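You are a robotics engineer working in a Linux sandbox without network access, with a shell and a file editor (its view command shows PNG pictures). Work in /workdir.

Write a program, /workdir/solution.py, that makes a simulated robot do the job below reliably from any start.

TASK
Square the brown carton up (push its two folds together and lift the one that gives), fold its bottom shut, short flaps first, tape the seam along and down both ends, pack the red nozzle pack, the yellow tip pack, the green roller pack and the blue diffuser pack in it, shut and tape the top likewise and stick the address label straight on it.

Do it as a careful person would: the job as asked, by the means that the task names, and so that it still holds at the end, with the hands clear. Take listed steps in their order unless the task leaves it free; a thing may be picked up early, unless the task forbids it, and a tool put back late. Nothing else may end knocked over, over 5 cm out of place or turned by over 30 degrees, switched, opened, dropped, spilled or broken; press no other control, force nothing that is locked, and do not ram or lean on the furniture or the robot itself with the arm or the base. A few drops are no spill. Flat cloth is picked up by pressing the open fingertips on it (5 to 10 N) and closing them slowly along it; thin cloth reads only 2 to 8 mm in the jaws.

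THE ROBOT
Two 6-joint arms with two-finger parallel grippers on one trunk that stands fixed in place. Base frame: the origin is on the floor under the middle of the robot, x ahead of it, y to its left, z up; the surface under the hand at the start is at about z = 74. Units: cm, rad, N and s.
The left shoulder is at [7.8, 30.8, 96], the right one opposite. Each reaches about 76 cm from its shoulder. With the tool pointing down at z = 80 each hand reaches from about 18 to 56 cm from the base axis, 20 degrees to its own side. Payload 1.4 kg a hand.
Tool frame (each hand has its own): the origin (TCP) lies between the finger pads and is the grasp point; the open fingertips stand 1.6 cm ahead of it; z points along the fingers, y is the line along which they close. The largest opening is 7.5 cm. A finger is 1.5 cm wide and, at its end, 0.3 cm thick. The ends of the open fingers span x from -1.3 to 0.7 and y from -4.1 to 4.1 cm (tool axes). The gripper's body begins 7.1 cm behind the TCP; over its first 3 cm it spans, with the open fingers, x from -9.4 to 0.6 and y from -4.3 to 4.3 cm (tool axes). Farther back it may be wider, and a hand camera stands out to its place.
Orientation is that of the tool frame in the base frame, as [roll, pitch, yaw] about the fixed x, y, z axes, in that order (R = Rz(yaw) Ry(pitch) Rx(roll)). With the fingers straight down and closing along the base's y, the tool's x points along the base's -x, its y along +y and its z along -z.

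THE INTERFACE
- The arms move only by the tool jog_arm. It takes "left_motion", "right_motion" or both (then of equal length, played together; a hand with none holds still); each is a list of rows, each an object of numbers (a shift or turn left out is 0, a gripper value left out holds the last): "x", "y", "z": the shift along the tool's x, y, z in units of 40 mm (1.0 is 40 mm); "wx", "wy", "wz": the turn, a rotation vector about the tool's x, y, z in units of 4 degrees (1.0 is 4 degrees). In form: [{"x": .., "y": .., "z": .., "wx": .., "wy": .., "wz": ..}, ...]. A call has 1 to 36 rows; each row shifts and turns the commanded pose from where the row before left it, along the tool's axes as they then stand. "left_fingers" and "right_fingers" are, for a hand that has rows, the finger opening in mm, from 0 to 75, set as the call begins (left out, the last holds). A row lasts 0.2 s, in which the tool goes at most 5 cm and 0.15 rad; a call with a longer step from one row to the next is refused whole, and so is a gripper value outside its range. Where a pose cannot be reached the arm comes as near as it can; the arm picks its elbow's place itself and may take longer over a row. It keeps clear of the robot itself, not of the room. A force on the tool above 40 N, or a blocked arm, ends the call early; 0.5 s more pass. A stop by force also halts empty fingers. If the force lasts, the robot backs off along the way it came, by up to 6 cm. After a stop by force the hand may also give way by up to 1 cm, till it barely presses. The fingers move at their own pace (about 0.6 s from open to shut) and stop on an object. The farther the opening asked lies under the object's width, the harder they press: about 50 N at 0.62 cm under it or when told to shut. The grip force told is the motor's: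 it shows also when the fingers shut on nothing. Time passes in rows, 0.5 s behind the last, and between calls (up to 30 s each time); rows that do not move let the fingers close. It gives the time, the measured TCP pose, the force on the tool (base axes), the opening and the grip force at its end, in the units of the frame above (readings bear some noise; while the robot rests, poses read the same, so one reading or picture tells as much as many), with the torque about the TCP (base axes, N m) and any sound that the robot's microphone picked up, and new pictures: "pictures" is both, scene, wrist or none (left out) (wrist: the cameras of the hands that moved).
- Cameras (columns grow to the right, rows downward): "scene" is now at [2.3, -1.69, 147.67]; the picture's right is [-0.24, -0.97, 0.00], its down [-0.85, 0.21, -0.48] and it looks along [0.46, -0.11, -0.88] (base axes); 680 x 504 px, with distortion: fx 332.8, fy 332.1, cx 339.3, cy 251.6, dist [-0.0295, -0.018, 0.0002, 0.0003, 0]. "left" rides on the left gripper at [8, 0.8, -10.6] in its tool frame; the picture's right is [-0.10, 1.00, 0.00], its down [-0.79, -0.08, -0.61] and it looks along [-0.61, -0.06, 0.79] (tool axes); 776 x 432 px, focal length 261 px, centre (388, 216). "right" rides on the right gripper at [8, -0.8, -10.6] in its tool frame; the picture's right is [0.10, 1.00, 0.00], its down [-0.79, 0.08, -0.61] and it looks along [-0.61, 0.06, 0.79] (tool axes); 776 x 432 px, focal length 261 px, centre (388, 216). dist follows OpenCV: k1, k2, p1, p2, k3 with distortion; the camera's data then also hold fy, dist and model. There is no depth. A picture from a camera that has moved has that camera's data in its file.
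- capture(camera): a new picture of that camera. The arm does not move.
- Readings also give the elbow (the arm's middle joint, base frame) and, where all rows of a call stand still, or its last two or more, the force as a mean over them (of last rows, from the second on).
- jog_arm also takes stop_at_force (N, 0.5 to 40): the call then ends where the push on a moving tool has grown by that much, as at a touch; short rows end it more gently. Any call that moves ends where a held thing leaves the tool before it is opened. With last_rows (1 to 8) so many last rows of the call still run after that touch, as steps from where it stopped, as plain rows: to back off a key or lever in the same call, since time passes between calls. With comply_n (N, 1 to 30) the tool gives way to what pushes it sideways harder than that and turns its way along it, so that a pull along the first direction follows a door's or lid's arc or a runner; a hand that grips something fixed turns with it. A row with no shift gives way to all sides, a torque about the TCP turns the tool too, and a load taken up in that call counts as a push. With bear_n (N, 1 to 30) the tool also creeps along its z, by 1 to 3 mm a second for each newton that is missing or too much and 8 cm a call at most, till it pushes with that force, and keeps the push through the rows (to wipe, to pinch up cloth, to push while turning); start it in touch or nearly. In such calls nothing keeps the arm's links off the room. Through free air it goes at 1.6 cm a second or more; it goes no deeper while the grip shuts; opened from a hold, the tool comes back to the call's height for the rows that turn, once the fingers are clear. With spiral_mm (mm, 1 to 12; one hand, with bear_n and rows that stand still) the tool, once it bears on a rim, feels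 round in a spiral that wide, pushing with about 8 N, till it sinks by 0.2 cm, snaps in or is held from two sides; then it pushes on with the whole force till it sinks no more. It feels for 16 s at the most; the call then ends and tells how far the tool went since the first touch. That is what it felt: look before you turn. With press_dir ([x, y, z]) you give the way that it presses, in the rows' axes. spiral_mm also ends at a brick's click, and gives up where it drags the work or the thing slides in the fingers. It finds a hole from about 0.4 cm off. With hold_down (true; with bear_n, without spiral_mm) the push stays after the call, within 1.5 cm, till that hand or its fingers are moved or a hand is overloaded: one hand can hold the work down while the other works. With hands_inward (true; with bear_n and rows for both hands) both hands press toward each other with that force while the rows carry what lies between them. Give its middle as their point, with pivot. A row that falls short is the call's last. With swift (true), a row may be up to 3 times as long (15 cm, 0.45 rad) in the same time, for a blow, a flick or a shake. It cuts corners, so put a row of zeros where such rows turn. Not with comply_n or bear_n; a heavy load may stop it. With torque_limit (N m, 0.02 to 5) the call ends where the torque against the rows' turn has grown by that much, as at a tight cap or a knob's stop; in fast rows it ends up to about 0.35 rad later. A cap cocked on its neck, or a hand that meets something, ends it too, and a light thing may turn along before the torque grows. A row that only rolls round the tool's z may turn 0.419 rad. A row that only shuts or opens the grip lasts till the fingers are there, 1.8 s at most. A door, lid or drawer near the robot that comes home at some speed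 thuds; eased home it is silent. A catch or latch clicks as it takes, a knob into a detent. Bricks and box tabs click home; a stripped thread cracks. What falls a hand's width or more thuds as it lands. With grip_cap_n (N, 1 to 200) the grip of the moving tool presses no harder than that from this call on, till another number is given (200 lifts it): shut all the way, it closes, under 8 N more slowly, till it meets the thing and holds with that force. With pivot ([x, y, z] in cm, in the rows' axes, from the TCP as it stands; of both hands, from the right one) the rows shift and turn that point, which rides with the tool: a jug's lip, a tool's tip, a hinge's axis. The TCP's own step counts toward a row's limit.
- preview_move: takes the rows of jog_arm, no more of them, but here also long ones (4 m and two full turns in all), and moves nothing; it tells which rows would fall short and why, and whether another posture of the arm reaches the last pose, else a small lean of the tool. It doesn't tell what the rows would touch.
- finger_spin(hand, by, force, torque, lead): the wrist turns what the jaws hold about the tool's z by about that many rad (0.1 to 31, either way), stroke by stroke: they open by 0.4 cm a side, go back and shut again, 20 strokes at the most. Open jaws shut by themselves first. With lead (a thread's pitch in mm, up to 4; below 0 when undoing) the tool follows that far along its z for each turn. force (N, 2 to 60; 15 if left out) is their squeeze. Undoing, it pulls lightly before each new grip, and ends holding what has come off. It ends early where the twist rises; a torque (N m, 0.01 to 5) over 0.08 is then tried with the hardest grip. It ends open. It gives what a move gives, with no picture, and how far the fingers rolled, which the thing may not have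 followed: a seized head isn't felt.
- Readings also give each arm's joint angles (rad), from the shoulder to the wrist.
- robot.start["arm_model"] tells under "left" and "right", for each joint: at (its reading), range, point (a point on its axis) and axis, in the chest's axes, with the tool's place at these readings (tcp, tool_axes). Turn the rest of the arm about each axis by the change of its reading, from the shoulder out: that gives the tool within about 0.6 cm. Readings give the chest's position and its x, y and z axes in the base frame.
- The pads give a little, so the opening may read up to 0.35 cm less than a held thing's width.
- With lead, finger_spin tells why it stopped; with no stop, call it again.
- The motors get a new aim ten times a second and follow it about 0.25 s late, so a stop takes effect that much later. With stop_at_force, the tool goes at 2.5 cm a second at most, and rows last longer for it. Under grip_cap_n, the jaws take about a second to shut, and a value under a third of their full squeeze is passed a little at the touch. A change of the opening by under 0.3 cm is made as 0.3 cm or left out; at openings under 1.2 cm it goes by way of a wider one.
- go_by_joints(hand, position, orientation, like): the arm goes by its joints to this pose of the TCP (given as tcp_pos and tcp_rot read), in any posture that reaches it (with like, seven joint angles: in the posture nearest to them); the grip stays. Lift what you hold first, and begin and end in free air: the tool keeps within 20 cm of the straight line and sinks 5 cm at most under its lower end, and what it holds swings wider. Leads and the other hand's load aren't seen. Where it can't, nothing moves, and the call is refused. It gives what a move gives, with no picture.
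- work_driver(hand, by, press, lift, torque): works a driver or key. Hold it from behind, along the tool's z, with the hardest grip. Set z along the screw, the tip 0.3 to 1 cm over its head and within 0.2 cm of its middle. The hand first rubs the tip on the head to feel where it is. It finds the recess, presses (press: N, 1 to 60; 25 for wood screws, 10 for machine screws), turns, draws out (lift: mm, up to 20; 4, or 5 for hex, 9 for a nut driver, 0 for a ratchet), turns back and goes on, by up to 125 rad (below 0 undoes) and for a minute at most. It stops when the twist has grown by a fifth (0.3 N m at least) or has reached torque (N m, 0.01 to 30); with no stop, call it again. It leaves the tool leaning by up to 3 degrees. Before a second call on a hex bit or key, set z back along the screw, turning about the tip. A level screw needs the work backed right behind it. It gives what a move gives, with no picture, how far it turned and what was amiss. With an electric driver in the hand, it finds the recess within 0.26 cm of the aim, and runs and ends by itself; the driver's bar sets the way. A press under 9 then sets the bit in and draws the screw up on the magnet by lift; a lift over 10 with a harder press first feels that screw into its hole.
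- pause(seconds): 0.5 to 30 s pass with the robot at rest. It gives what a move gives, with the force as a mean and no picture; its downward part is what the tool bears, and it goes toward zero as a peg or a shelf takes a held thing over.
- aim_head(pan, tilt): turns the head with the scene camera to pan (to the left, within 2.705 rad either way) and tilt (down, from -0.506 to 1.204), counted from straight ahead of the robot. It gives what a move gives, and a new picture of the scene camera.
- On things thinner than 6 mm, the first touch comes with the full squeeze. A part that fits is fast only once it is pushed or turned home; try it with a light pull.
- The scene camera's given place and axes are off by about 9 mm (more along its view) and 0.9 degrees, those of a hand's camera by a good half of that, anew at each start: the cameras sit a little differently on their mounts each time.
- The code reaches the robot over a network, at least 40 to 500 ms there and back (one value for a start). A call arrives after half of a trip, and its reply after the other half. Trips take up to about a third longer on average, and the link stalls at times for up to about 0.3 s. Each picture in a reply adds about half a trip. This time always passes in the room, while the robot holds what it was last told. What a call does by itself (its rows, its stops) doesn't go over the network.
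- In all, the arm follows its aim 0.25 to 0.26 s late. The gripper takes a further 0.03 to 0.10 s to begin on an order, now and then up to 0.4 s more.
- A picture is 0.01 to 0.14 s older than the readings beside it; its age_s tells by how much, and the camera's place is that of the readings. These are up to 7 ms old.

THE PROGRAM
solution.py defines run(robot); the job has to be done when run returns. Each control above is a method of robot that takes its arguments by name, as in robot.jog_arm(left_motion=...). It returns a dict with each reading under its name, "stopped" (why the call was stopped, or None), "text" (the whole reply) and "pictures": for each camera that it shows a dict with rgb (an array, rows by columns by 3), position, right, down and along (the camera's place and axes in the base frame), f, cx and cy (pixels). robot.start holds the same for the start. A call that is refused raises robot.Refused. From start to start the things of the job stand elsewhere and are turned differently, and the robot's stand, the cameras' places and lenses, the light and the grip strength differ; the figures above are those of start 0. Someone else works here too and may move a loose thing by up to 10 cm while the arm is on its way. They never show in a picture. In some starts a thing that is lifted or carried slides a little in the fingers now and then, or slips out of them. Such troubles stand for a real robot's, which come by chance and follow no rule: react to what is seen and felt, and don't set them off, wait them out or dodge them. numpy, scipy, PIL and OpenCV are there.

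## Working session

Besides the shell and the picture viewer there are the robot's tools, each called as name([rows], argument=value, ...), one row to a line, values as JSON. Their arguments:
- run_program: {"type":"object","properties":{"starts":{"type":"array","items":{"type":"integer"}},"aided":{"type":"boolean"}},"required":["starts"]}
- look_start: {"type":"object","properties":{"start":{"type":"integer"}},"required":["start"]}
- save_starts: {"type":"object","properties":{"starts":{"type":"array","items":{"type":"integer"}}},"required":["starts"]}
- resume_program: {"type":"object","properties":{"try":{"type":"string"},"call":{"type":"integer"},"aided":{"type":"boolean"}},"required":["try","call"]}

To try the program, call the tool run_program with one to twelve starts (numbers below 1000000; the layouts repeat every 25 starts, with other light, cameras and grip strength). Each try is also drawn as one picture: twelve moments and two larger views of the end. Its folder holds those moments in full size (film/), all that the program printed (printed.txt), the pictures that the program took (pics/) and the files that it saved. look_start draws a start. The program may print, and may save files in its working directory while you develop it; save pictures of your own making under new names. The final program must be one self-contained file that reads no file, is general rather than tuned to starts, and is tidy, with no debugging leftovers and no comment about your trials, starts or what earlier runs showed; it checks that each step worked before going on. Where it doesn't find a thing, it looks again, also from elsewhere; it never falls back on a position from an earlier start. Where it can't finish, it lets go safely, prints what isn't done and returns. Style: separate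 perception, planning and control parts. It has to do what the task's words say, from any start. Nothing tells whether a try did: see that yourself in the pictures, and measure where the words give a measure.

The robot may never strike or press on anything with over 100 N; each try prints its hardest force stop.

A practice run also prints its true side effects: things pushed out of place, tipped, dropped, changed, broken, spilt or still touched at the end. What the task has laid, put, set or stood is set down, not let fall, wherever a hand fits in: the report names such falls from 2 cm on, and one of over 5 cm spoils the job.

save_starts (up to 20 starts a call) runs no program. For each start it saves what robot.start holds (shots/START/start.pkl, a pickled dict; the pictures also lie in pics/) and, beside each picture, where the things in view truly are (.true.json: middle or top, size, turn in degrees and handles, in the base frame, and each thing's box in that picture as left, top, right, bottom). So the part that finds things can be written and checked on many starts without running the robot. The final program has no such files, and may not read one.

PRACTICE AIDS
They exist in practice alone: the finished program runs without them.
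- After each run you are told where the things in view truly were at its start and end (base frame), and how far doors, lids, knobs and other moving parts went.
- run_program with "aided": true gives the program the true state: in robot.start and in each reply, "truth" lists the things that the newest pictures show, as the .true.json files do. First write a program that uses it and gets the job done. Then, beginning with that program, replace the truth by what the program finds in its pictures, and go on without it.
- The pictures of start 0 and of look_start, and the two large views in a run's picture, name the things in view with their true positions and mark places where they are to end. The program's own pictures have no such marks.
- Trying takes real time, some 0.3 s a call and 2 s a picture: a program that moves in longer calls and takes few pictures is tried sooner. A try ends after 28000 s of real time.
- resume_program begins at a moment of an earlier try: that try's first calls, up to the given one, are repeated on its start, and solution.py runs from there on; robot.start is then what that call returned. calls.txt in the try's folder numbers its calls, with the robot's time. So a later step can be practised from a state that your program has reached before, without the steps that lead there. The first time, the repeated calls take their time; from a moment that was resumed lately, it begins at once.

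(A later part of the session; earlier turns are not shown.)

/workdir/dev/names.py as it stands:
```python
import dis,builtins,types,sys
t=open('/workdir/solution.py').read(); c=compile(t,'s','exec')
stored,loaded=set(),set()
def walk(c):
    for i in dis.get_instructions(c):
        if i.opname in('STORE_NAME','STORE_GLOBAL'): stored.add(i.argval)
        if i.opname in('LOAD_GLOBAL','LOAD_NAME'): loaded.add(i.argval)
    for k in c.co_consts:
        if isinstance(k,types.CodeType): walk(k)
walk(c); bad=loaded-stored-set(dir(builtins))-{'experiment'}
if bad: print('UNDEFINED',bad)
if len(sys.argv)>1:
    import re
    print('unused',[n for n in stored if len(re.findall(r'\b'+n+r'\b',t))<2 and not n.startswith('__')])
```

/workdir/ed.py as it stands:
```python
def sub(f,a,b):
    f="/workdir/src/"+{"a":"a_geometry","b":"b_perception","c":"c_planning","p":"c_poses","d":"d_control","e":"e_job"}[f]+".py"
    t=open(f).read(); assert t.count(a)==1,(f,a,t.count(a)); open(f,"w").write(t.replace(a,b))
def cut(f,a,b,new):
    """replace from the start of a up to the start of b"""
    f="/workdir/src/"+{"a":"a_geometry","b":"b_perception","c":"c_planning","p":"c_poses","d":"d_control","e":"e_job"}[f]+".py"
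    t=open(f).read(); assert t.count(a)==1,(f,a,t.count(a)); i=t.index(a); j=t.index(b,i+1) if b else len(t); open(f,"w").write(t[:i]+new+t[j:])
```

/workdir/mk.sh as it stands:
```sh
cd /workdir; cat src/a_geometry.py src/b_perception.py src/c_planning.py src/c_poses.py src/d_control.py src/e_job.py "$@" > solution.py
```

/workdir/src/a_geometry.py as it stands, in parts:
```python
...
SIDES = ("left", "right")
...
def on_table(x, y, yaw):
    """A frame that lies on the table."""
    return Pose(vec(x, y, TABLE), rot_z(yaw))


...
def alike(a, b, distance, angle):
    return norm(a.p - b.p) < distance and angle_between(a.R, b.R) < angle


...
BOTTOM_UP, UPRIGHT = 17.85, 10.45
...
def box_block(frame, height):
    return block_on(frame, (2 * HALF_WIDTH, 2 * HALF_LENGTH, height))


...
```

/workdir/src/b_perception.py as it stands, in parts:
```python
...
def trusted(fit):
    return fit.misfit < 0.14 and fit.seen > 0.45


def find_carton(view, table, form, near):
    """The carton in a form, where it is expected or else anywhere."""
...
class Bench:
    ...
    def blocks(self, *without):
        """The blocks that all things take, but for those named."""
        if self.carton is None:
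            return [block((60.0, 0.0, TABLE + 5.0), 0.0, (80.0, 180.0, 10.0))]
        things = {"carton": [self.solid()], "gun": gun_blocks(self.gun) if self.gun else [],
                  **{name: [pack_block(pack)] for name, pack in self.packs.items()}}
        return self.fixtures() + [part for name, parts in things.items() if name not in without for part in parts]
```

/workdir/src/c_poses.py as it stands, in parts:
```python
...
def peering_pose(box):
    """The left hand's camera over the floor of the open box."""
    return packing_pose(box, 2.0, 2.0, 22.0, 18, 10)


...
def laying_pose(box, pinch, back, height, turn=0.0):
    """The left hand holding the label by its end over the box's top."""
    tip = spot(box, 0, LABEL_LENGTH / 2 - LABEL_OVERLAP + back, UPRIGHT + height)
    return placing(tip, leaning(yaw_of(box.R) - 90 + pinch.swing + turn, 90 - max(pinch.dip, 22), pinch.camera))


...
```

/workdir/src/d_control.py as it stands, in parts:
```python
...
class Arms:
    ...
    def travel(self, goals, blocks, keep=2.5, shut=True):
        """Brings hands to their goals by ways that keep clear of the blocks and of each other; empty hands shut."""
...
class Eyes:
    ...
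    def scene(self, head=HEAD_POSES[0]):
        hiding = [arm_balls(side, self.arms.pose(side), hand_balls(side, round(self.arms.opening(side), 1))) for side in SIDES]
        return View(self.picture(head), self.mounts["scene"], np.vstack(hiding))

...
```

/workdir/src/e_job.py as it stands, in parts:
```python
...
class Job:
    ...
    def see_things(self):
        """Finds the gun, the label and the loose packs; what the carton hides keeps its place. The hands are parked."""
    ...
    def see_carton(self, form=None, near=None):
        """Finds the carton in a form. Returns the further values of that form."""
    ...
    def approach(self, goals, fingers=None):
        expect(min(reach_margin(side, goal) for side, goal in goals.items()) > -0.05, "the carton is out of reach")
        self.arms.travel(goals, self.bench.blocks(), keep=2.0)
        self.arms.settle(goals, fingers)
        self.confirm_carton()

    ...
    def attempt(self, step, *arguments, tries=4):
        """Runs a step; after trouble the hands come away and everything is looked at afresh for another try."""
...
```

```bash
cd /workdir && PYTHONPATH=/workdir python3 - <<'EOF'
from ed import sub,cut
sub("e",'''            self.approach({"left": peering_pose(bench.carton)})
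''','''            self.arms.travel({"left": peering_pose(bench.carton)}, bench.blocks(), keep=1.5)
''')
sub("e",'''        arms.travel({"left": laying_pose(box, pinch, 0.0, 7.0)}, bench.blocks("carton") + [box_block(box, UPRIGHT + 4.0)], keep=2.0, shut=False)
''','''        for _ in range(3):
            arms.travel({"left": laying_pose(box, pinch, 0.0, 7.0)}, bench.blocks("carton") + [box_block(box, UPRIGHT + 4.0)], keep=2.0, shut=False)
            fit = find_carton(self.eyes.scene(), bench.table, bench.form, box)
            if not trusted(fit) or alike(on_table(*fit.values), box, 3.5, 12.0):
                break
            box = bench.carton = on_table(*fit.values)
''')
EOF
./mkdev.py - 119_start222 n305; cat dev/wrap.py | head -120
```

```text
resume /workdir/runs/119_start222 call 305


# ---------------------------------------------------------------- development wrapper
import re, pickle, sys, base64, traceback, time as _time
np.set_printoptions(precision=1, suppress=True, linewidth=200)
STOP_AFTER = None
RESUME = None
FORMS = {id(FLAT): ("FLAT",), id(LYING): ("LYING",)}
_KEEP = []
def _described(f):
    def g(*a):
        form = f(*a); _KEEP.append(form); FORMS[id(form)] = (f.__name__, a); return form
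    return g
tube_form, standing_form, shut_form = _described(tube_form), _described(standing_form), _described(shut_form)
_trace = open("trace.txt", "w")
def note(*a):
    print(*a, file=_trace, flush=True)
def _chain():
    f, names = sys._getframe(2), []
    while f:
        n = f.f_code.co_name
        if n not in ("send", "<genexpr>", "<lambda>", "attempt", "run", "<module>", "call", "_attempt", "_w", "<listcomp>", "<dictcomp>") and "solution" in f.f_code.co_filename: names.append(n)
        f = f.f_back
    return "<".join(names[:4])
def _short(name):
    name = name.replace("brown carton", "C").replace("address ", "").replace("red tape ", "")
    if "flap" in name: w = name.split(); return w[1][0] + w[2][0].upper()
    if "left wall" in name: return "th"
    if "pack" in name: return name.split()[0]
    return name
class Proxy:
    def __init__(s, robot):
        s.robot, s.start, s.Refused, s.n, s.T, s.log, s.pics, s.shown, s.cpu = robot, robot.start, robot.Refused, 0, {}, [], 0, {}, _time.process_time()
        s.arms = None; s.t = 0
    def __getattr__(s, name):
        def call(**k):
            cpu = _time.process_time() - s.cpu
            try: x = getattr(s.robot, name)(**k)
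            except s.Refused as e:
                note("REFUSED", _chain(), e); raise
            s.cpu = _time.process_time()
            s.n += 1; s.t = x.get("time_s", s.t)
            line = "#%d %.0f %s%s" % (s.n, s.t, _chain(), " cpu%.0f" % cpu if cpu > 3 else "")
            if x.get("pictures"): s.pics += len(x["pictures"]); line += " PIC"
            for h in SIDES:
                if h + "_motion" in k:
                    line += " %s%s F%s g%.1f" % (h[0].upper(), as_true(h, Pose(np.array(x[h + "_tcp_pos"]), Rotation.from_euler("xyz", x[h + "_tcp_rot"]).as_matrix())).p, np.round(x[h + "_contact_force"]).astype(int), x[h + "_finger_gap"])
            if x.get("stopped"): line += " STOPPED " + str(x["stopped"])
            if "out of reach" in x.get("text", ""): line += " SHORT"
            if x.get("heard"): line += " HEARD " + str(x["heard"])
            for t in x.get("truth") or []:
                key = _short(t["name"]); s.T[key] = t
                if "wall" in key or "inside" in key: continue
                v = np.array([t["now"] / 3.0]) if "now" in t else np.r_[np.array(t.get("centre", t.get("top"))) * 3, t.get("yaw", 0) / 2, t.get("tilt", 0) / 2]
                if key not in s.shown or np.abs(v - s.shown[key]).max() > 1:
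                    s.shown[key] = v
                    line += " | %s=%s" % (key, "%.0f" % t["now"] if "now" in t else "%s,%.0f,t%.0f" % (np.array(t.get("centre", t.get("top"))), t.get("yaw", 0), t.get("tilt", 0)))
            note(re.sub(r"\[ +", "[", re.sub(r" +", " ", line)))
            s.log.append((s.n, name, _chain(), {k: v for k, v in x.items() if k != "pictures"}, s.arms and {h: tuple(a) for h, a in s.arms.aim.items()}))
            return x
        return call
def true_box(proxy):
    t = proxy.T["C"]; return np.array(t["centre"]), t["yaw"], t["tilt"]
def _frame(f): return "(%.1f,%.1f,%.0f)" % (f.p[0], f.p[1], yaw_of(f.R))
_expect = expect
def expect(c, t):
    if not c: note("TROUBLE", t, "@", sys._getframe(1).f_code.co_name, "<", sys._getframe(2).f_code.co_name)
    return _expect(c, t)
def _logged(name):
    f = globals()[name]
    def _w(*a, **k):
        r = f(*a, **k)
        note("   ", name, k.get("name", a[1] if len(a) > 1 and isinstance(a[1], str) else ""), "%s misfit %.2f seen %.2f" % (_frame(r.values) + str(r.values.size) if isinstance(r.values, Pack) else r.values, r.misfit, r.seen) if isinstance(r, Fit) else r)
        return r
    globals()[name] = _w
for _n in ("find_carton", "find_flat_carton", "find_pack", "find_gun", "find_label", "find_pack_below", "find_roller", "taped_share", "find_stuck_label", "top_face", "find_roller_end", "shows_inside", "find_flap_gap", "calibrate_arm", "flap_lightness"):
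    _logged(_n)
def _plain(x):
    if isinstance(x, Form): return ("@form", FORMS[id(x)])
    if isinstance(x, tuple) and hasattr(x, "_fields"): return ("@nt", type(x).__name__, [_plain(v) for v in x])
    if isinstance(x, np.ndarray): return ("@np", x.tolist(), x.shape)
    if isinstance(x, (list, tuple)): return ("@" + type(x).__name__, [_plain(v) for v in x])
    if isinstance(x, dict): return ("@dict", {k: _plain(v) for k, v in x.items()})
    if isinstance(x, np.generic): return x.item()
    return x
def _full(x):
    if not isinstance(x, tuple): return x
    if x[0] == "@form": return globals()[x[1][0]](*x[1][1]) if len(x[1]) > 1 else globals()[x[1][0]]
    if x[0] == "@nt": return globals()[x[1]](*[_full(v) for v in x[2]])
    if x[0] == "@np": return np.array(x[1], float).reshape(x[2])
    if x[0] == "@dict": return {k: _full(v) for k, v in x[1].items()}
    return {"@list": list, "@tuple": tuple}[x[0]](_full(v) for v in x[1])
def _state(job):
    skip = ("arms", "eyes", "bench", "robot", "reply"); job.errors = dict(ARM_ERROR)
    return _plain({k: {a: b for a, b in vars(o).items() if a not in skip and not callable(b)} for k, o in (("job", job), ("arms", job.arms), ("eyes", job.eyes), ("bench", job.bench))})
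def run(robot):
    proxy = Proxy(robot); job = Job(proxy); proxy.arms = job.arms
    steps, first, states = job.steps(), 0, {}
    if RESUME:
        first, proxy.n, state, reply = pickle.loads(base64.b64decode(RESUME))
        for k, o in (("job", job), ("arms", job.arms), ("eyes", job.eyes), ("bench", job.bench)): vars(o).update(_full(state)[k])
        job.arms.reply = reply; ARM_ERROR.update(job.errors)
    result = "DONE"
    def keep(key, number):
        states[key] = (number, proxy.n, _state(job), {k: v for k, v in job.arms.reply.items() if k not in ("pictures", "truth")})
        pickle.dump(states, open("states.pkl", "wb"))
    attempt = job.attempt
    def _attempt(step, *a, **k):
        keep("c%d" % proxy.n, -1); note("--- attempt", step.__name__, "at call", proxy.n); return attempt(step, *a, **k)
    job.attempt = _attempt; steps = job.steps(); job.keep = lambda: (keep("c%d" % proxy.n, -1), note("--- kept at call", proxy.n))
    if "experiment" in globals(): steps, first = [("experiment", lambda: experiment(job, proxy))], 0
    try:
        for number, (name, step) in list(enumerate(steps))[first:]:
            note("=== STEP", number, name, "at call", proxy.n)
            keep(number, number)
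            if STOP_AFTER is not None and number > STOP_AFTER: result = "HALTED before " + name; break
            try: step()
            except Trouble as trouble:
                result = "FAILED %s: %s" % (name, trouble)
                with contextlib.suppress(Trouble): job.free_hands()
```

```bash
cd /workdir && cat > dev/x200.py <<'EOF'
def experiment(job, proxy):
    job.fallen.append("red"); job.held = None; job.arms.load = {side: np.zeros((0, 4)) for side in SIDES}
    job.see_things(); job.see_carton()
    job.attempt(job.pack, "red", tries=6)
    job.attempt(job.pack, "yellow", tries=6)
EOF
./mkdev.py - 119_start222 n305 dev/x200.py; tail -3 runs/119_start222/calls.txt
```

```text
resume /workdir/runs/119_start222 call 305
319 759.8 s aim_head
320 761.6 s jog_arm
321 762.6 s jog_arm
```

resume_program(try="119_start222", call=305, aided=true)

```text
start 222: the program ran to its end; ended at 899 s after 75 calls; force stops 0; side effects: none; picture: runs/120_start222/film.png
truly, at the start (base frame, cm): brown carton middle [32.7, -8.4, 74.2], turned -78.0 degrees; red nozzle pack middle [31.2, 11.9, 75.5], turned -6.0 degrees; brown carton inside top [28.4, -9.3, 81.8], turned -78.0 degrees; yellow tip pack middle [42.5, 13.9, 75.4], turned -87.0 degrees; green roller pack middle [48.6, 24.5, 75.6], turned 141.0 degrees; blue diffuser pack middle [34.9, 35.5, 75.5], turned 158.0 degrees; address label middle [65.7, 14.6, 81.5], turned -113.0 degrees; brown carton left wall middle [32.0, -4.9, 74.8], turned to 2.0 degrees (shut 90.0, open 0.0); brown carton left bottom flap middle [23.7, -6.7, 74.8], turned to 0.0 degrees (shut 90.0, open 0.0); brown carton front bottom flap middle [24.1, -10.2, 74.2], turned to 0.0 degrees (shut 90.0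, open 0.0); brown carton left top flap middle [40.3, -3.1, 74.8], turned to 0.0 degrees (shut 90.0, open 0.0); brown carton front top flap middle [41.4, -6.5, 74.2], turned to 0.0 degrees (shut 90.0, open 0.0); brown carton back wall middle [35.9, -23.0, 75.1], turned to 178.0 degrees (shut 90.0, open 0.0); brown carton back bottom flap middle [27.2, -24.9, 75.1], turned to 0.0 degrees (shut 90.0, open 0.0); brown carton back top flap middle [44.6, -21.2, 75.1], turned to 0.0 degrees (shut 90.0, open 0.0); label feeder middle [68.1, 13.6, 77.7], turned -113.0 degrees
truly, at the end (base frame, cm): brown carton middle [50.3, -3.6, 79.2], turned -92.0 degrees; yellow tip pack middle [46.5, -11.1, 76.1], turned -87.0 degrees; green roller pack middle [36.2, 24.3, 75.6], turned 0.0 degrees; address label middle [65.7, 14.6, 81.5], turned -113.0 degrees; brown carton right top flap middle [42.2, -14.9, 87.7], turned to -1.4 degrees (shut 90.0, open 0.0); brown carton back top flap middle [34.9, -3.7, 88.1], turned to 0.7 degrees (shut 90.0, open 0.0); brown carton front top flap middle [50.3, -3.6, 88.1], turned to 0.0 degrees (shut 90.0, open 0.0); brown carton right wall middle [42.2, -14.8, 79.2], turned to 87.4 degrees (shut 90.0, open 0.0); brown carton back wall middle [34.9, -3.7, 79.2], turned to 92.6 degrees (shut 90.0, open 0.0); brown carton left top flap middle [42.9, 7.5, 87.7], turned to 1.0 degrees (shut 90.0, open 0.0); brown carton right bottom flap middle [42.2, -11.0, 74.6], turned to 90.0 degrees (shut 90.0, open 0.0); brown carton front bottom flap middle [46.4, -3.4, 74.2], turned to 90.3 degrees (shut 90.0, open 0.0); brown carton left wall middle [42.9, 7.5, 79.2], turned to 87.4 degrees (shut 90.0, open 0.0); brown carton left bottom flap middle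 [43.0, 3.7, 74.6], turned to 90.0 degrees (shut 90.0, open 0.0); red tape gun middle [47.2, -45.1, 76.9], turned 34.0 degrees; label feeder middle [68.1, 13.6, 77.7], turned -113.0 degrees
truly, parts that move: brown carton left wall turns from 90 (shut) to 0 (open) degrees: 2 at the start, 2 to 135 on the way, 87.4 at the end; brown carton left bottom flap turns from 90 (shut) to 0 (open) degrees: 0 at the start, 0 to 161.8 on the way, 90 at the end; brown carton front bottom flap turns from 90 (shut) to 0 (open) degrees: 0 at the start, -1.5 to 90.5 on the way, 90.3 at the end; brown carton left top flap turns from 90 (shut) to 0 (open) degrees: 0 at the start, 0 to 8.3 on the way, 1 at the end; brown carton front top flap turns from 90 (shut) to 0 (open) degrees: 0 at the start, -1.2 to 5.2 on the way, 0 at the end; brown carton back wall turns from 90 (shut) to 0 (open) degrees: 178 at the start, 45 to 178 on the way, 92.6 at the end; brown carton back bottom flap turns from 90 (shut) to 0 (open) degrees: 0 at the start, -19.4 to 90.7 on the way, 90.1 at the end; brown carton back top flap turns from 90 (shut) to 0 (open) degrees: 0 at the start, -4.4 to 5.6 on the way, 0.7 at the end
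DONE | 898 s, 380 calls, 24 pics | ['the yellow pack has moved @ see_pack_below < take_pack']
```

```bash
cd /workdir; cut -c1-230 runs/120_start222/trace.txt | grep -v "^#.*settle" | head -130
```

```text
=== STEP 0 experiment at call 305
#306 743 picture<scene<find<see_things PIC | C=[49.6 -2.7 79.2],-90,t90 | red=[54.1 12.4 75.5],-89,t0 | yellow=[56.1 37.1 75.4],0,t0 | green=[36.2 24.3 75.6],0,t0 | blue=[34.9 35.5 75.5],158,t0 | label=[65.7 14.6 81.5],-113,t0 | g
    find_gun  [ 47.  -45.   34.1] misfit 0.02 seen 0.95
    find_label  [ 65.6  14.8 -22.5] misfit 0.01 seen 0.99
#307 743 picture<scene<find<see_things PIC
    find_pack red (54.2,12.9,99)(8.0, 5.4, 3.0) misfit 0.19 seen 0.75
    find_pack yellow (56.1,37.2,0)(6.2, 4.2, 2.8) misfit 0.00 seen 0.93
    find_pack green (36.1,24.4,0)(4.6, 4.6, 3.2) misfit 0.02 seen 0.89
    find_pack blue (34.9,35.5,158)(7.2, 3.6, 3.0) misfit 0.03 seen 0.87
#308 745 picture<scene<find<see_things PIC
    find_pack red (54.8,14.3,13)(8.0, 5.4, 3.0) misfit 0.32 seen 0.62
#309 747 picture<scene<find<see_things PIC
    find_pack red (54.1,12.8,93)(8.0, 5.4, 3.0) misfit 0.12 seen 0.81
#310 749 picture<scene<find<see_carton PIC
    find_carton  [42.2 -3.1  0.9 -0.4  1.3  2.1 -2.2] misfit 0.01 seen 0.98
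--- attempt pack at call 310
#311 754 move<travel<approach<squeeze_along L[42.3 12.1 81.2] F[2 0 0] g0.0 R[42.8 -18.5 81.4] F[-6 1 2] g0.0 | th=87 | lT=1 | lB=96 | rB=95 | fB=90 | bB=90
#312 754 picture<scene<find<see_carton PIC
    find_carton  [42.2 -3.2  0.8 -0.9  1.6  2.1 -0.7] misfit 0.01 seen 0.98
#313 756 move<squeeze_along<shift_box<make_way L[42.6 9.1 81.5] F[1 7 0] g0.0 R[42.6 -15.6 81.4] F[-1 -8 -2] g0.0 | C=[49.6 -3.1 79.3],-90,t90
#314 760 move<squeeze_along<shift_box<make_way L[38.7 0.4 81.5] F[1 9 0] g0.0 R[38.2 -24.3 81.3] F[3 -8 -2] g0.0 | C=[45.5 -11.9 79.2],-92,t90
#315 762 move<squeeze_along<shift_box<make_way L[38.4 3.2 81.2] F[1 0 0] g0.0 R[38.2 -27.2 81.4] F[-2 1 1] g0.0
#316 762 picture<scene<find<see_carton PIC
    find_carton  [ 38.  -12.   -0.4  93.6  -0.6   1.1  -1.6] misfit 0.01 seen 0.98
#317 768 move<travel<pull_pack<clear_away L[57.5 11.3 81.3] F[-2 1 -1] g0.0 R[20.2 -50.1 97.8] F[0 0 0] g0.0 | label feeder=[68.1 13.6 77.7],-113,t0 | fT=0
#318 768 shot<hand<see_pack_below<pull_pack PIC
    find_pack_below red [54.1 12.5 91.3] misfit 0.04 seen 0.94
#319 770 move<drag<pull_pack<clear_away L[56.8 11.4 77.4] F[-4 2 4] g0.0
#320 772 move<drag<pull_pack<clear_away L[53. 12.8 77.4] F[4 -2 2] g0.0 | red=[50.4 13.8 75.5],-89,t0
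#321 775 move<drag<pull_pack<clear_away L[52.9 12.9 81.1] F[0 0 -2] g0.0
#322 779 move<travel<park<pull_pack L[20.2 49.9 98.1] F[1 0 -1] g0.0 | bT=1
#323 779 picture<scene<find<see_things PIC
    find_gun  [ 47.1 -45.   34. ] misfit 0.03 seen 0.95
    find_label  [ 65.6  14.8 -22.6] misfit 0.01 seen 0.99
#324 779 picture<scene<find<see_things PIC
    find_pack red (50.4,14.0,91)(8.0, 5.4, 3.0) misfit 0.00 seen 0.93
    find_pack yellow (56.1,37.2,1)(6.2, 4.2, 2.8) misfit 0.00 seen 0.94
    find_pack green (36.1,24.5,-0)(4.6, 4.6, 3.2) misfit 0.03 seen 0.88
    find_pack blue (34.9,35.4,158)(7.2, 3.6, 3.0) misfit 0.03 seen 0.87
#325 779 picture<scene<find<see_carton PIC
    find_carton  [ 38.  -12.   -1.2   1.4   0.6   1.2  -1.6] misfit 0.01 seen 0.98
#326 789 move<travel<take_pack<clear_away L[50.3 14.1 81.6] F[-4 1 -1] g0.0
#328 790 shot<hand<see_pack_below<take_pack PIC
    find_pack_below red [50.4 13.9 90.3] misfit 0.03 seen 0.93
#329 792 move<take_pack<clear_away<pack L[50.4 13.8 76.4] F[0 1 1] g7.5
#330 795 move<grip<take_pack<clear_away L[50.3 13.8 76.2] F[0 -1 0] g5.4
#331 797 move<take_pack<clear_away<pack L[50. 13.9 80.3] F[1 0 -2] g5.4 | red=[50. 13.9 79.5],-89,t1
#332 799 move<travel<put_pack<clear_away L[46. 37.8 80.9] F[-1 -1 -2] g5.4 | red=[46.1 37.7 80.3],-90,t0
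#333 801 move<put_pack<clear_away<pack L[45.8 37.4 76.3] F[1 1 0] g5.4 | red=[45.9 37.4 75.7],-90,t1
#334 802 move<grip<let_go<put_pack L[45.9 37.4 76.3] F[0 0 0] g7.5
#335 804 move<put_pack<clear_away<pack L[46. 37.3 81.7] F[0 0 0] g7.5
#336 809 move<travel<approach<squeeze_along L[38.8 3.3 81.3] F[-4 1 0] g0.0 R[37.9 -27.5 81.4] F[0 0 0] g0.0
#337 809 picture<scene<find<see_carton PIC
    find_carton  [ 38.  -11.9  -0.6   1.5  -0.7   0.9  -2.7] misfit 0.01 seen 0.98
#338 812 move<squeeze_along<shift_box<pack L[38.8 0.3 81.6] F[3 8 0] g0.0 R[38. -24.4 81.5] F[-3 -8 0] g0.0
#339 815 move<squeeze_along<shift_box<pack L[42.6 9.1 81.6] F[4 6 -2] g0.0 R[42.3 -15.6 81.5] F[-3 -7 0] g0.0 | C=[49.6 -3.3 79.5],-91,t91
#340 817 move<squeeze_along<shift_box<pack L[42.4 12.2 81.2] F[-4 -1 0] g0.0 R[42.3 -18.5 81.5] F[3 0 -1] g0.0
#341 817 picture<scene<find<see_carton PIC
    find_carton  [42.2 -3.4 -0.2  0.2  0.2  2.3 -2.4] misfit 0.01 seen 0.97
#342 823 move<travel<take_pack<pack L[46.1 39.7 81. ] F[5 0 -1] g0.0 R[20.2 -50.1 97.9] F[-1 2 -1] g0.0
#344 824 shot<hand<see_pack_below<take_pack PIC
    find_pack_below red [45.9 37.9 90.4] misfit 0.05 seen 0.93
#345 827 move<take_pack<pack<experiment L[45.9 40.4 76.7] F[-2 0 2] g7.5
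#346 829 move<grip<take_pack<pack L[45.8 40.3 76.5] F[0 0 0] g5.4
#347 831 move<take_pack<pack<experiment L[45.4 40.2 80.9] F[1 -1 -4] g5.4 | red=[45.4 37.3 79.9],-89,t1
#348 839 move<travel<lower_pack<pack L[39.9 -1.3 112.2] F[3 -3 0] g5.4 | red=[40.7 -0.2 110.2],76,t47
#349 842 move<travel<lower_pack<pack L[41.9 -8.7 95.3] F[-1 0 -1] g5.4 | red=[41.9 -7.3 93. ],88,t25
#351 842 picture<scene<find<see_carton PIC
    find_carton  [42.2 -3.5 -0.6 -0.1  0.5  1.1 -2.3] misfit 0.02 seen 0.80
#352 847 move<lower_pack<pack<experiment L[39.3 -5.4 80.4] F[5 -5 -1] g5.4 | red=[39.2 -3. 79. ],91,t6
#353 849 move<lower_pack<pack<experiment L[39.4 -5.3 77.6] F[3 -4 2] g5.4 | red=[39.3 -3. 76.4],90,t6 | lB=90
#354 851 move<grip<let_go<lower_pack L[39.5 -5.3 77.3] F[0 1 0] g6.3 | red=[39.2 -3. 76.1],90,t3
#355 855 move<lower_pack<pack<experiment L[42.1 -9. 95.5] F[3 -3 0] g6.3
#356 855 picture<scene<find<see_carton PIC
    find_carton  [42.1 -3.5 -0.3 -0.4  0.9 -2.8 -2.4] misfit 0.00 seen 0.84
--- attempt pack at call 356
#357 861 move<travel<take_pack<pack L[55. 37. 81.4] F[1 0 1] g0.0 | yellow=[51.3 37.3 75.4],0,t0
#359 862 shot<hand<see_pack_below<take_pack PIC
    find_pack_below yellow [49.4 37.6  0.6] misfit 0.04 seen 0.95
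TROUBLE the yellow pack has moved @ see_pack_below < take_pack
#360 864 move<free_hands<experiment L[54.8 37.3 81.3] F[-1 0 1] g7.5 R[20.1 -50.2 97.8] F[-1 0 0] g0.0
#361 866 move<travel<park<free_hands L[20.2 50. 98.1] F[0 0 0] g0.0 R[20.1 -50.2 97.8] F[0 -1 -1] g0.0
#362 866 picture<scene<find<see_things PIC
    find_gun  [ 47.  -45.   34.1] misfit 0.02 seen 0.95
    find_label  [ 65.6  14.8 -22.9] misfit 0.01 seen 0.99
#363 866 picture<scene<find<see_things PIC
    find_pack yellow (48.0,37.4,1)(6.2, 4.2, 2.8) misfit 0.02 seen 0.92
    find_pack green (36.1,24.4,-0)(4.6, 4.6, 3.2) misfit 0.03 seen 0.88
    find_pack blue (34.9,35.4,158)(7.2, 3.6, 3.0) misfit 0.03 seen 0.88
#364 866 picture<scene<find<see_carton PIC
    find_carton  [42.1 -3.5 -0.5 -0.2  1.4  2.  -1.8] misfit 0.01 seen 0.98
#365 871 move<travel<take_pack<pack L[47.1 37.7 81.4] F[1 0 1] g0.0
#368 873 shot<hand<see_pack_below<take_pack PIC
    find_pack_below yellow [48.  37.5  0.2] misfit 0.09 seen 0.89
#369 875 move<take_pack<pack<experiment L[46.9 37.4 77. ] F[0 0 2] g7.5
#370 876 move<take_pack<pack<experiment L[46.9 37.3 76.3] F[-1 1 1] g7.5
#371 879 move<grip<take_pack<pack L[46.9 37.3 76.2] F[0 1 1] g4.2
#372 881 move<take_pack<pack<experiment L[46. 37.1 80.4] F[0 1 -3] g4.2 | yellow=[47. 36.8 79.5],1,t2
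#373 886 move<travel<lower_pack<pack L[41.9 -8.6 95.3] F[3 -2 1] g4.2 | yellow=[41.9 -10.1 94.1],-90,t6
#375 887 picture<scene<find<see_carton PIC
    find_carton  [42.1 -3.5 -0.6 -0.2  0.2  0.1 -0.5] misfit 0.00 seen 0.85
#376 892 move<lower_pack<pack<experiment L[45. -9.2 79.8] F[-1 2 -1] g4.2 | yellow=[45.1 -10.4 78.6],-90,t11
#377 893 move<lower_pack<pack<experiment L[45.9 -9.8 77.7] F[-1 0 3] g4.2 | yellow=[46.2 -11.1 76.6],-90,t13 | rB=90
#378 895 move<grip<let_go<lower_pack L[46.1 -9.9 77.6] F[-1 0 1] g5.1 | C=[50.3 -3.6 79.2],-92,t90 | red=[39.8 -3.2 76.1],89,t3 | yellow=[46.5 -11.1 76.1],-87,t0
#379 898 move<lower_pack<pack<experiment L[42. -9.1 95.3] F[0 1 -2] g5.1
#380 898 picture<scene<find<see_carton PIC
    find_carton  [42.8 -3.8 -1.3 -0.9 -0.5 -2.3  1.7] misfit 0.01 seen 0.79
DONE
```

```bash
cd /workdir && ./mk.sh && python3 dev/names.py u; grep -n -i "start [0-9]\|trial\|debug\|TODO\|earlier run\|print(\|open(\|imwrite\|truth" solution.py; grep -n "#" solution.py | cut -c1-200; awk 'length>165' solution.py | wc -l; head -40 solution.py
```

```text
unused ['run']
2752:            print(f"Stopped because {trouble}. Not done: {', '.join(name for name, _ in steps[number:])}.")
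2756:    print("The carton is packed, taped and labelled.")
12:# =====================================================================================================================
13:# Geometry: frames, the arms' kinematics and the sizes of the things. Lengths are in cm, angles in degrees unless said.
14:# =====================================================================================================================
117:# An arm's links, its joints' limits (rad) and their stiffness (N m / rad).
127:# How an arm differs from what is read: the offsets of its six joints (rad) and of its shoulder. It is measured at the
128:# start; poses are the true ones unless said, and joint angles are those that the motors read.
132:# How far a pressing hand may lag behind its command; it is lessened for an arm that has counted as blocked.
298:# The carton: its frame lies under its middle, with y along the seam. While it is flat, the frame lies under the middle
299:# of the lower long wall, with the bottom flaps towards -x and the fold that gives on the -y side.
306:# The upper flaps of the standing box, in the order of folding: the hand that folds it, that hand's sideways lean and its
307:# opening, the flap's outward direction, how far out and how far above the box's top its hinge lies, its half length,
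308:# the force (N) that folds it and the angle that it springs back to. Two spread fingers keep the box from spinning.
316:# A pack on the table: the frame under its middle, and its length, width and height as it lies there.
319:# The label's frame lies under its middle, with x towards the back of the feeder.
322:# The tape gun: x runs from the handle to the roller, z along the roll's axis; lying, its middle is at GUN_HEIGHT.
355:# =====================================================================================================================
356:# Perception: colours as compared with the bare table, and known shapes fitted to their outlines.
357:# =====================================================================================================================
362:# For each colour: the range of its hue and the strength from which a pixel counts as of that colour.
748:# A state of the carton: its shape, the expected further values of that shape, the block that it takes at a frame, and a
749:# height at which its ends are firm enough to be squeezed.
908:# =====================================================================================================================
909:# Planning: what the hands would hit, ways that keep clear of it, and the hands' poses for each step of the job.
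910:# =====================================================================================================================
1041:# --- The flat carton ---
1061:# A fingertip that presses on something flat: where (in that thing's frame) and how the hand leans.
1118:# How the right hand leans: flat, so that the fold lies between its fingertips, or steep, for a fold that stands off the table.
1159:# --- The open tube, which a squeeze on its walls would shear: it is stood up by its upper long flap, and shifted by two corners ---
1161:# How the left hand nips the flap: from where, how far left of its middle, and how far it bends the flap out at first.
1215:# --- Squeezing the box between two fingertips; a frame then stands for the point between them ---
1222:# How far from its top flaps' edges the box is held to be rolled.
1283:# --- The flaps ---
1285:# A flap springs back by two fifths, so the short ones are bent far into the box.
1288:# The way of a hand that folds one flap: how far inside and above the hinge its tip is, its pitch and its efforts inward and down.
1368:# --- The packs ---
1370:# Where a pack goes in the box: the hand's place across and along, its lean and pitch, and how far off its middle the pack is held.
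1376:# How a pack is taken: the hand's azimuth as seen from the pack, its pitch, how far off its middle the pack is held, and
1377:# by how much the jaws turn the pack as they shut.
1485:# --- The tape gun ---
1494:# How far down the ends the roller goes, by the box's height; the second strip stops short of the first.
1497:# Where the roller waits behind the box to be looked at: along the seam, above the box's top, and the gun's lean.
1515:# How the end of the handle is held to tow the gun over the table; as the jaws shut, they turn the gun by skew.
1644:# --- The label ---
1646:# How the label is held: the hand's azimuth as seen from the label, how steeply it dips, and the camera's side.
1702:# =====================================================================================================================
1703:# Control: moving the soft arms and the head, and the steps of the job.
1704:# =====================================================================================================================
1926:    # --- Looking, and getting over trouble ---
2030:    # --- Loose things on the table ---
2153:    # --- Squaring the carton up ---
2244:    # --- Moving the box ---
2341:    # --- The flaps ---
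2450:    # --- The tape ---
2649:    # --- Packing and labelling ---
2
import contextlib
import functools
import itertools
import math
from collections import namedtuple

import cv2
import numpy as np
from scipy import optimize
from scipy.spatial.transform import Rotation

# =====================================================================================================================
# Geometry: frames, the arms' kinematics and the sizes of the things. Lengths are in cm, angles in degrees unless said.
# =====================================================================================================================

AHEAD, LEFT, UP = np.eye(3)
TABLE = 74.0
SIDES = ("left", "right")
INWARD = {"left": -1.0, "right": 1.0}

Pose = namedtuple("Pose", "p R")
Block = namedtuple("Block", "centre R half")


def vec(*values):
    return np.array(values, float)


def norm(v):
    return float(np.linalg.norm(v))


def unit(v):
    return np.asarray(v, float) / norm(v)


def sin(angle):
    return math.sin(math.radians(angle))
```

```bash
cd /workdir/dev && timeout 120 python3 drysim.py 12 2>&1 | tail -8; cd ..; ./mk.sh
```

```text
         ~~~~^^
  File "<string>", line 854, in <lambda>
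  File "/workdir/dev/drysim.py", line 75, in <lambda>
    job.attempt=lambda step,*a,tries=0: step(*a)
                                        ~~~~^^^^
  File "<string>", line 820, in stick_label
  File "<string>", line 426, in find_carton
AttributeError: 'V' object has no attribute 'coloured'
```

run_program(starts=[300,301,302,303,304,305,306,307,308,309,310,311])

```text
start 300: the program ran to its end; ended at 1212 s after 525 calls; force stops 0; side effects: none; picture: runs/121_start300/film.png
truly, at the start (base frame, cm): brown carton middle [43.6, -23.1, 74.2], turned -72.0 degrees; red nozzle pack middle [43.4, -3.7, 75.5], turned 99.0 degrees; brown carton inside top [39.4, -24.6, 81.8], turned -72.0 degrees; yellow tip pack middle [39.0, 8.3, 75.4], turned -92.0 degrees; green roller pack middle [61.9, 4.9, 75.6], turned 133.0 degrees; blue diffuser pack middle [54.4, 15.4, 75.5], turned 33.0 degrees; address label middle [73.7, -6.7, 81.5], turned -87.0 degrees; brown carton left bottom flap middle [34.4, -22.5, 74.8], turned to 0.0 degrees (shut 90.0, open 0.0); brown carton front bottom flap middle [35.2, -25.9, 74.2], turned to 0.0 degrees (shut 90.0, open 0.0); brown carton left wall middle [42.5, -19.8, 74.8], turned to 2.0 degrees (shut 90.0, open 0.0); brown carton left top flap middle [50.6, -17.1, 74.8], turned to 0.0 degrees (shut 90.0, open 0.0); brown carton front top flap middle [52.0, -20.4, 74.2], turned to 0.0 degrees (shut 90.0, open 0.0); brown carton back bottom flap middle [39.9, -40.2, 75.1], turned to 0.0 degrees (shut 90.0, open 0.0); brown carton back wall middle [48.3, -37.4, 75.1], turned to 178.0 degrees (shut 90.0, open 0.0); brown carton back top flap middle [56.7, -34.6, 75.1], turned to 0.0 degrees (shut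 90.0, open 0.0)
truly, at the end (base frame, cm): brown carton middle [50.3, -21.7, 79.2], turned -94.0 degrees; red nozzle pack middle [40.2, -20.8, 76.2], turned -94.0 degrees; yellow tip pack middle [46.3, -29.2, 76.1], turned 86.0 degrees; green roller pack middle [39.2, -28.3, 76.3], turned 175.0 degrees; blue diffuser pack middle [46.8, -20.8, 76.0], turned -87.0 degrees; address label middle [42.9, -22.0, 84.5], turned 176.0 degrees; brown carton right wall middle [41.7, -32.4, 79.2], turned to 88.3 degrees (shut 90.0, open 0.0); brown carton right top flap middle [41.9, -28.6, 83.9], turned to 90.0 degrees (shut 90.0, open 0.0); brown carton back top flap middle [38.7, -21.2, 84.3], turned to 90.2 degrees (shut 90.0, open 0.0); brown carton back wall middle [34.9, -20.9, 79.2], turned to 91.7 degrees (shut 90.0, open 0.0); brown carton right bottom flap middle [41.9, -28.6, 74.5], turned to 89.7 degrees (shut 90.0, open 0.0); brown carton front top flap middle [46.5, -21.4, 84.3], turned to 90.3 degrees (shut 90.0, open 0.0)
truly, parts that move: brown carton left bottom flap turns from 90 (shut) to 0 (open) degrees: 0 at the start, 0 to 160.3 on the way, 89.7 at the end; brown carton front bottom flap turns from 90 (shut) to 0 (open) degrees: 0 at the start, -1.5 to 90.5 on the way, 90 at the end; brown carton left wall turns from 90 (shut) to 0 (open) degrees: 2 at the start, 2 to 135 on the way, 88.3 at the end; brown carton left top flap turns from 90 (shut) to 0 (open) degrees: 0 at the start, 0 to 159.8 on the way, 97 at the end; brown carton front top flap turns from 90 (shut) to 0 (open) degrees: 0 at the start, -13.2 to 90.4 on the way, 90.3 at the end; brown carton back bottom flap turns from 90 (shut) to 0 (open) degrees: 0 at the start, -15.6 to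 90.8 on the way, 90 at the end; brown carton back wall turns from 90 (shut) to 0 (open) degrees: 178 at the start, 45 to 178 on the way, 91.7 at the end; brown carton back top flap turns from 90 (shut) to 0 (open) degrees: 0 at the start, -21.8 to 90.4 on the way, 90.2 at the end
The carton is packed, taped and labelled.

start 301: the program ran to its end; ended at 20 s after 11 calls; force stops 0; side effects: none; picture: runs/121_start301/film.png
truly, at the start (base frame, cm): brown carton middle [51.5, -12.5, 74.2], turned -90.0 degrees; red nozzle pack middle [38.6, 6.5, 75.5], turned 79.0 degrees; brown carton inside top [47.0, -12.5, 81.8], turned -90.0 degrees; yellow tip pack middle [55.0, 19.5, 75.4], turned 113.0 degrees; green roller pack middle [53.9, 2.6, 75.6], turned 44.0 degrees; blue diffuser pack middle [39.2, 27.7, 75.5], turned 110.0 degrees; address label middle [69.0, 13.0, 81.5], turned -90.0 degrees; brown carton left bottom flap middle [43.0, -9.0, 74.8], turned to 0.0 degrees (shut 90.0, open 0.0); brown carton front bottom flap middle [42.6, -12.5, 74.2], turned to 0.0 degrees (shut 90.0, open 0.0); brown carton back bottom flap middle [42.6, -27.5, 75.1], turned to 0.0 degrees (shut 90.0, open 0.0); brown carton left wall middle [51.5, -9.0, 74.8], turned to 2.0 degrees (shut 90.0, open 0.0); brown carton back wall middle [51.5, -27.5, 75.1], turned to 178.0 degrees (shut 90.0, open 0.0)
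truly, at the end (base frame, cm): brown carton middle [51.5, -12.5, 74.2], turned -90.0 degrees; red nozzle pack middle [38.6, 6.5, 75.5], turned 79.0 degrees; brown carton inside top [47.0, -12.5, 81.8], turned -90.0 degrees; yellow tip pack middle [55.0, 19.5, 75.4], turned 113.0 degrees; green roller pack middle [53.9, 2.6, 75.6], turned 44.0 degrees; blue diffuser pack middle [39.2, 27.7, 75.5], turned 110.0 degrees; address label middle [69.0, 13.0, 81.5], turned -90.0 degrees; brown carton right bottom flap middle [43.0, -31.0, 74.4], turned to -0.0 degrees (shut 90.0, open 0.0); brown carton back bottom flap middle [42.6, -27.5, 75.1], turned to 0.0 degrees (shut 90.0, open 0.0); red tape gun middle [53.9, -53.6, 76.9], turned 10.0 degrees
truly, parts that move: brown carton left bottom flap turns from 90 (shut) to 0 (open) degrees: 0 at the start, 0 to 0 on the way, 0 at the end; brown carton front bottom flap turns from 90 (shut) to 0 (open) degrees: 0 at the start, 0 to 0 on the way, 0 at the end; brown carton back bottom flap turns from 90 (shut) to 0 (open) degrees: 0 at the start, 0 to 0 on the way, 0 at the end; brown carton left wall turns from 90 (shut) to 0 (open) degrees: 2 at the start, 2 to 2 on the way, 2 at the end; brown carton back wall turns from 90 (shut) to 0 (open) degrees: 178 at the start, 178 to 178 on the way, 178 at the end; brown carton right bottom flap turns from 90 (shut) to 0 (open) degrees: -0 at the start, -0 to -0 on the way, -0 at the end
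Stopped because the tape gun is not found. Not done: finding the things, squaring the carton up, standing it bottom up, folding its bottom shut, taping its bottom, laying it over, standing it upright, packing the red pack, packing the yellow pack, packing the green pack, packing the blue pack, folding its top shut, taping its top, putting the tape gun back, sticking the label on.

start 302: the program ran to its end; ended at 1332 s after 544 calls; force stops 1, the hardest at 40 N; side effects: none; picture: runs/121_start302/film.png
truly, at the start (base frame, cm): brown carton middle [45.6, -16.2, 74.2], turned -69.0 degrees; red nozzle pack middle [37.4, 7.6, 75.5], turned -107.0 degrees; brown carton inside top [41.5, -17.8, 81.8], turned -69.0 degrees; yellow tip pack middle [46.6, 3.6, 75.4], turned 39.0 degrees; green roller pack middle [45.5, 16.4, 75.6], turned -167.0 degrees; blue diffuser pack middle [56.9, 10.3, 75.5], turned -8.0 degrees; address label middle [67.9, 3.1, 81.5], turned -77.0 degrees; brown carton left bottom flap middle [36.4, -16.0, 74.8], turned to 0.0 degrees (shut 90.0, open 0.0); brown carton front bottom flap middle [37.4, -19.4, 74.2], turned to 0.0 degrees (shut 90.0, open 0.0); brown carton left wall middle [44.3, -12.9, 74.8], turned to 2.0 degrees (shut 90.0, open 0.0); brown carton left top flap middle [52.3, -9.8, 74.8], turned to 0.0 degrees (shut 90.0, open 0.0); brown carton back bottom flap middle [42.8, -33.4, 75.1], turned to 0.0 degrees (shut 90.0, open 0.0); brown carton front top flap middle [53.9, -13.0, 74.2], turned to 0.0 degrees (shut 90.0, open 0.0); brown carton back wall middle [51.1, -30.1, 75.1], turned to 178.0 degrees (shut 90.0, open 0.0); brown carton back top flap middle [59.4, -26.9, 75.1], turned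 to 0.0 degrees (shut 90.0, open 0.0)
truly, at the end (base frame, cm): brown carton middle [48.8, -14.9, 79.2], turned -45.0 degrees; red nozzle pack middle [41.4, -22.1, 76.0], turned -44.0 degrees; yellow tip pack middle [51.7, -22.9, 76.1], turned 137.0 degrees; green roller pack middle [46.4, -27.4, 76.3], turned 47.0 degrees; blue diffuser pack middle [46.3, -17.4, 76.0], turned -43.0 degrees; address label middle [44.0, -20.6, 84.6], turned -134.0 degrees; brown carton back wall middle [38.2, -26.0, 79.2], turned to 91.7 degrees (shut 90.0, open 0.0); brown carton back top flap middle [40.9, -23.3, 84.3], turned to 90.0 degrees (shut 90.0, open 0.0); brown carton right top flap middle [48.6, -25.8, 83.9], turned to 90.0 degrees (shut 90.0, open 0.0); brown carton left top flap middle [38.4, -15.2, 83.5], turned to 96.1 degrees (shut 90.0, open 0.0); brown carton right wall middle [51.4, -28.4, 79.2], turned to 88.3 degrees (shut 90.0, open 0.0); brown carton front top flap middle [46.1, -17.6, 84.3], turned to 90.3 degrees (shut 90.0, open 0.0); brown carton right bottom flap middle [48.6, -25.8, 74.5], turned to 89.7 degrees (shut 90.0, open 0.0); brown carton left wall middle [35.6, -12.5, 79.2], turned to 88.3 degrees (shut 90.0, open 0.0)
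truly, parts that move: brown carton left bottom flap turns from 90 (shut) to 0 (open) degrees: 0 at the start, 0 to 161.1 on the way, 89.7 at the end; brown carton front bottom flap turns from 90 (shut) to 0 (open) degrees: 0 at the start, 0 to 90.5 on the way, 90 at the end; brown carton left wall turns from 90 (shut) to 0 (open) degrees: 2 at the start, 2 to 126.2 on the way, 88.3 at the end; brown carton left top flap turns from 90 (shut) to 0 (open) degrees: 0 at the start, -0.2 to 158.5 on the way, 96.1 at the end; brown carton back bottom flap turns from 90 (shut) to 0 (open) degrees: 0 at the start, -16.5 to 90.6 on the way, 90 at the end; brown carton front top flap turns from 90 (shut) to 0 (open) degrees: 0 at the start, -13.1 to 90.4 on the way, 90.3 at the end; brown carton back wall turns from 90 (shut) to 0 (open) degrees: 178 at the start, 53.8 to 178 on the way, 91.7 at the end; brown carton back top flap turns from 90 (shut) to 0 (open) degrees: 0 at the start, -20.4 to 90.3 on the way, 90 at the end
The carton is packed, taped and labelled.

start 303: the program ran to its end; ended at 1356 s after 524 calls; force stops 0; side effects: none; picture: runs/121_start303/film.png
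truly, at the start (base frame, cm): brown carton middle [38.7, -19.5, 74.2], turned -80.0 degrees; red nozzle pack middle [55.0, -3.6, 75.5], turned 16.0 degrees; brown carton inside top [34.3, -20.3, 81.8], turned -80.0 degrees; yellow tip pack middle [34.5, -1.4, 75.4], turned 147.0 degrees; green roller pack middle [42.4, -2.2, 75.6], turned 8.0 degrees; blue diffuser pack middle [45.7, 17.2, 75.5], turned 76.0 degrees; address label middle [66.6, 5.0, 81.5], turned -67.0 degrees; brown carton left bottom flap middle [29.7, -17.6, 74.8], turned to 0.0 degrees (shut 90.0, open 0.0); brown carton front bottom flap middle [29.9, -21.1, 74.2], turned to 0.0 degrees (shut 90.0, open 0.0); brown carton left wall middle [38.0, -16.0, 74.8], turned to 2.0 degrees (shut 90.0, open 0.0); brown carton left top flap middle [46.4, -14.5, 74.8], turned to 0.0 degrees (shut 90.0, open 0.0); brown carton back bottom flap middle [32.6, -35.8, 75.1], turned to 0.0 degrees (shut 90.0, open 0.0); brown carton front top flap middle [47.4, -17.9, 74.2], turned to 0.0 degrees (shut 90.0, open 0.0); brown carton back wall middle [41.4, -34.2, 75.1], turned to 178.0 degrees (shut 90.0, open 0.0); brown carton back top flap middle [50.1, -32.6, 75.1], turned to 0.0 degrees (shut 90.0, open 0.0)
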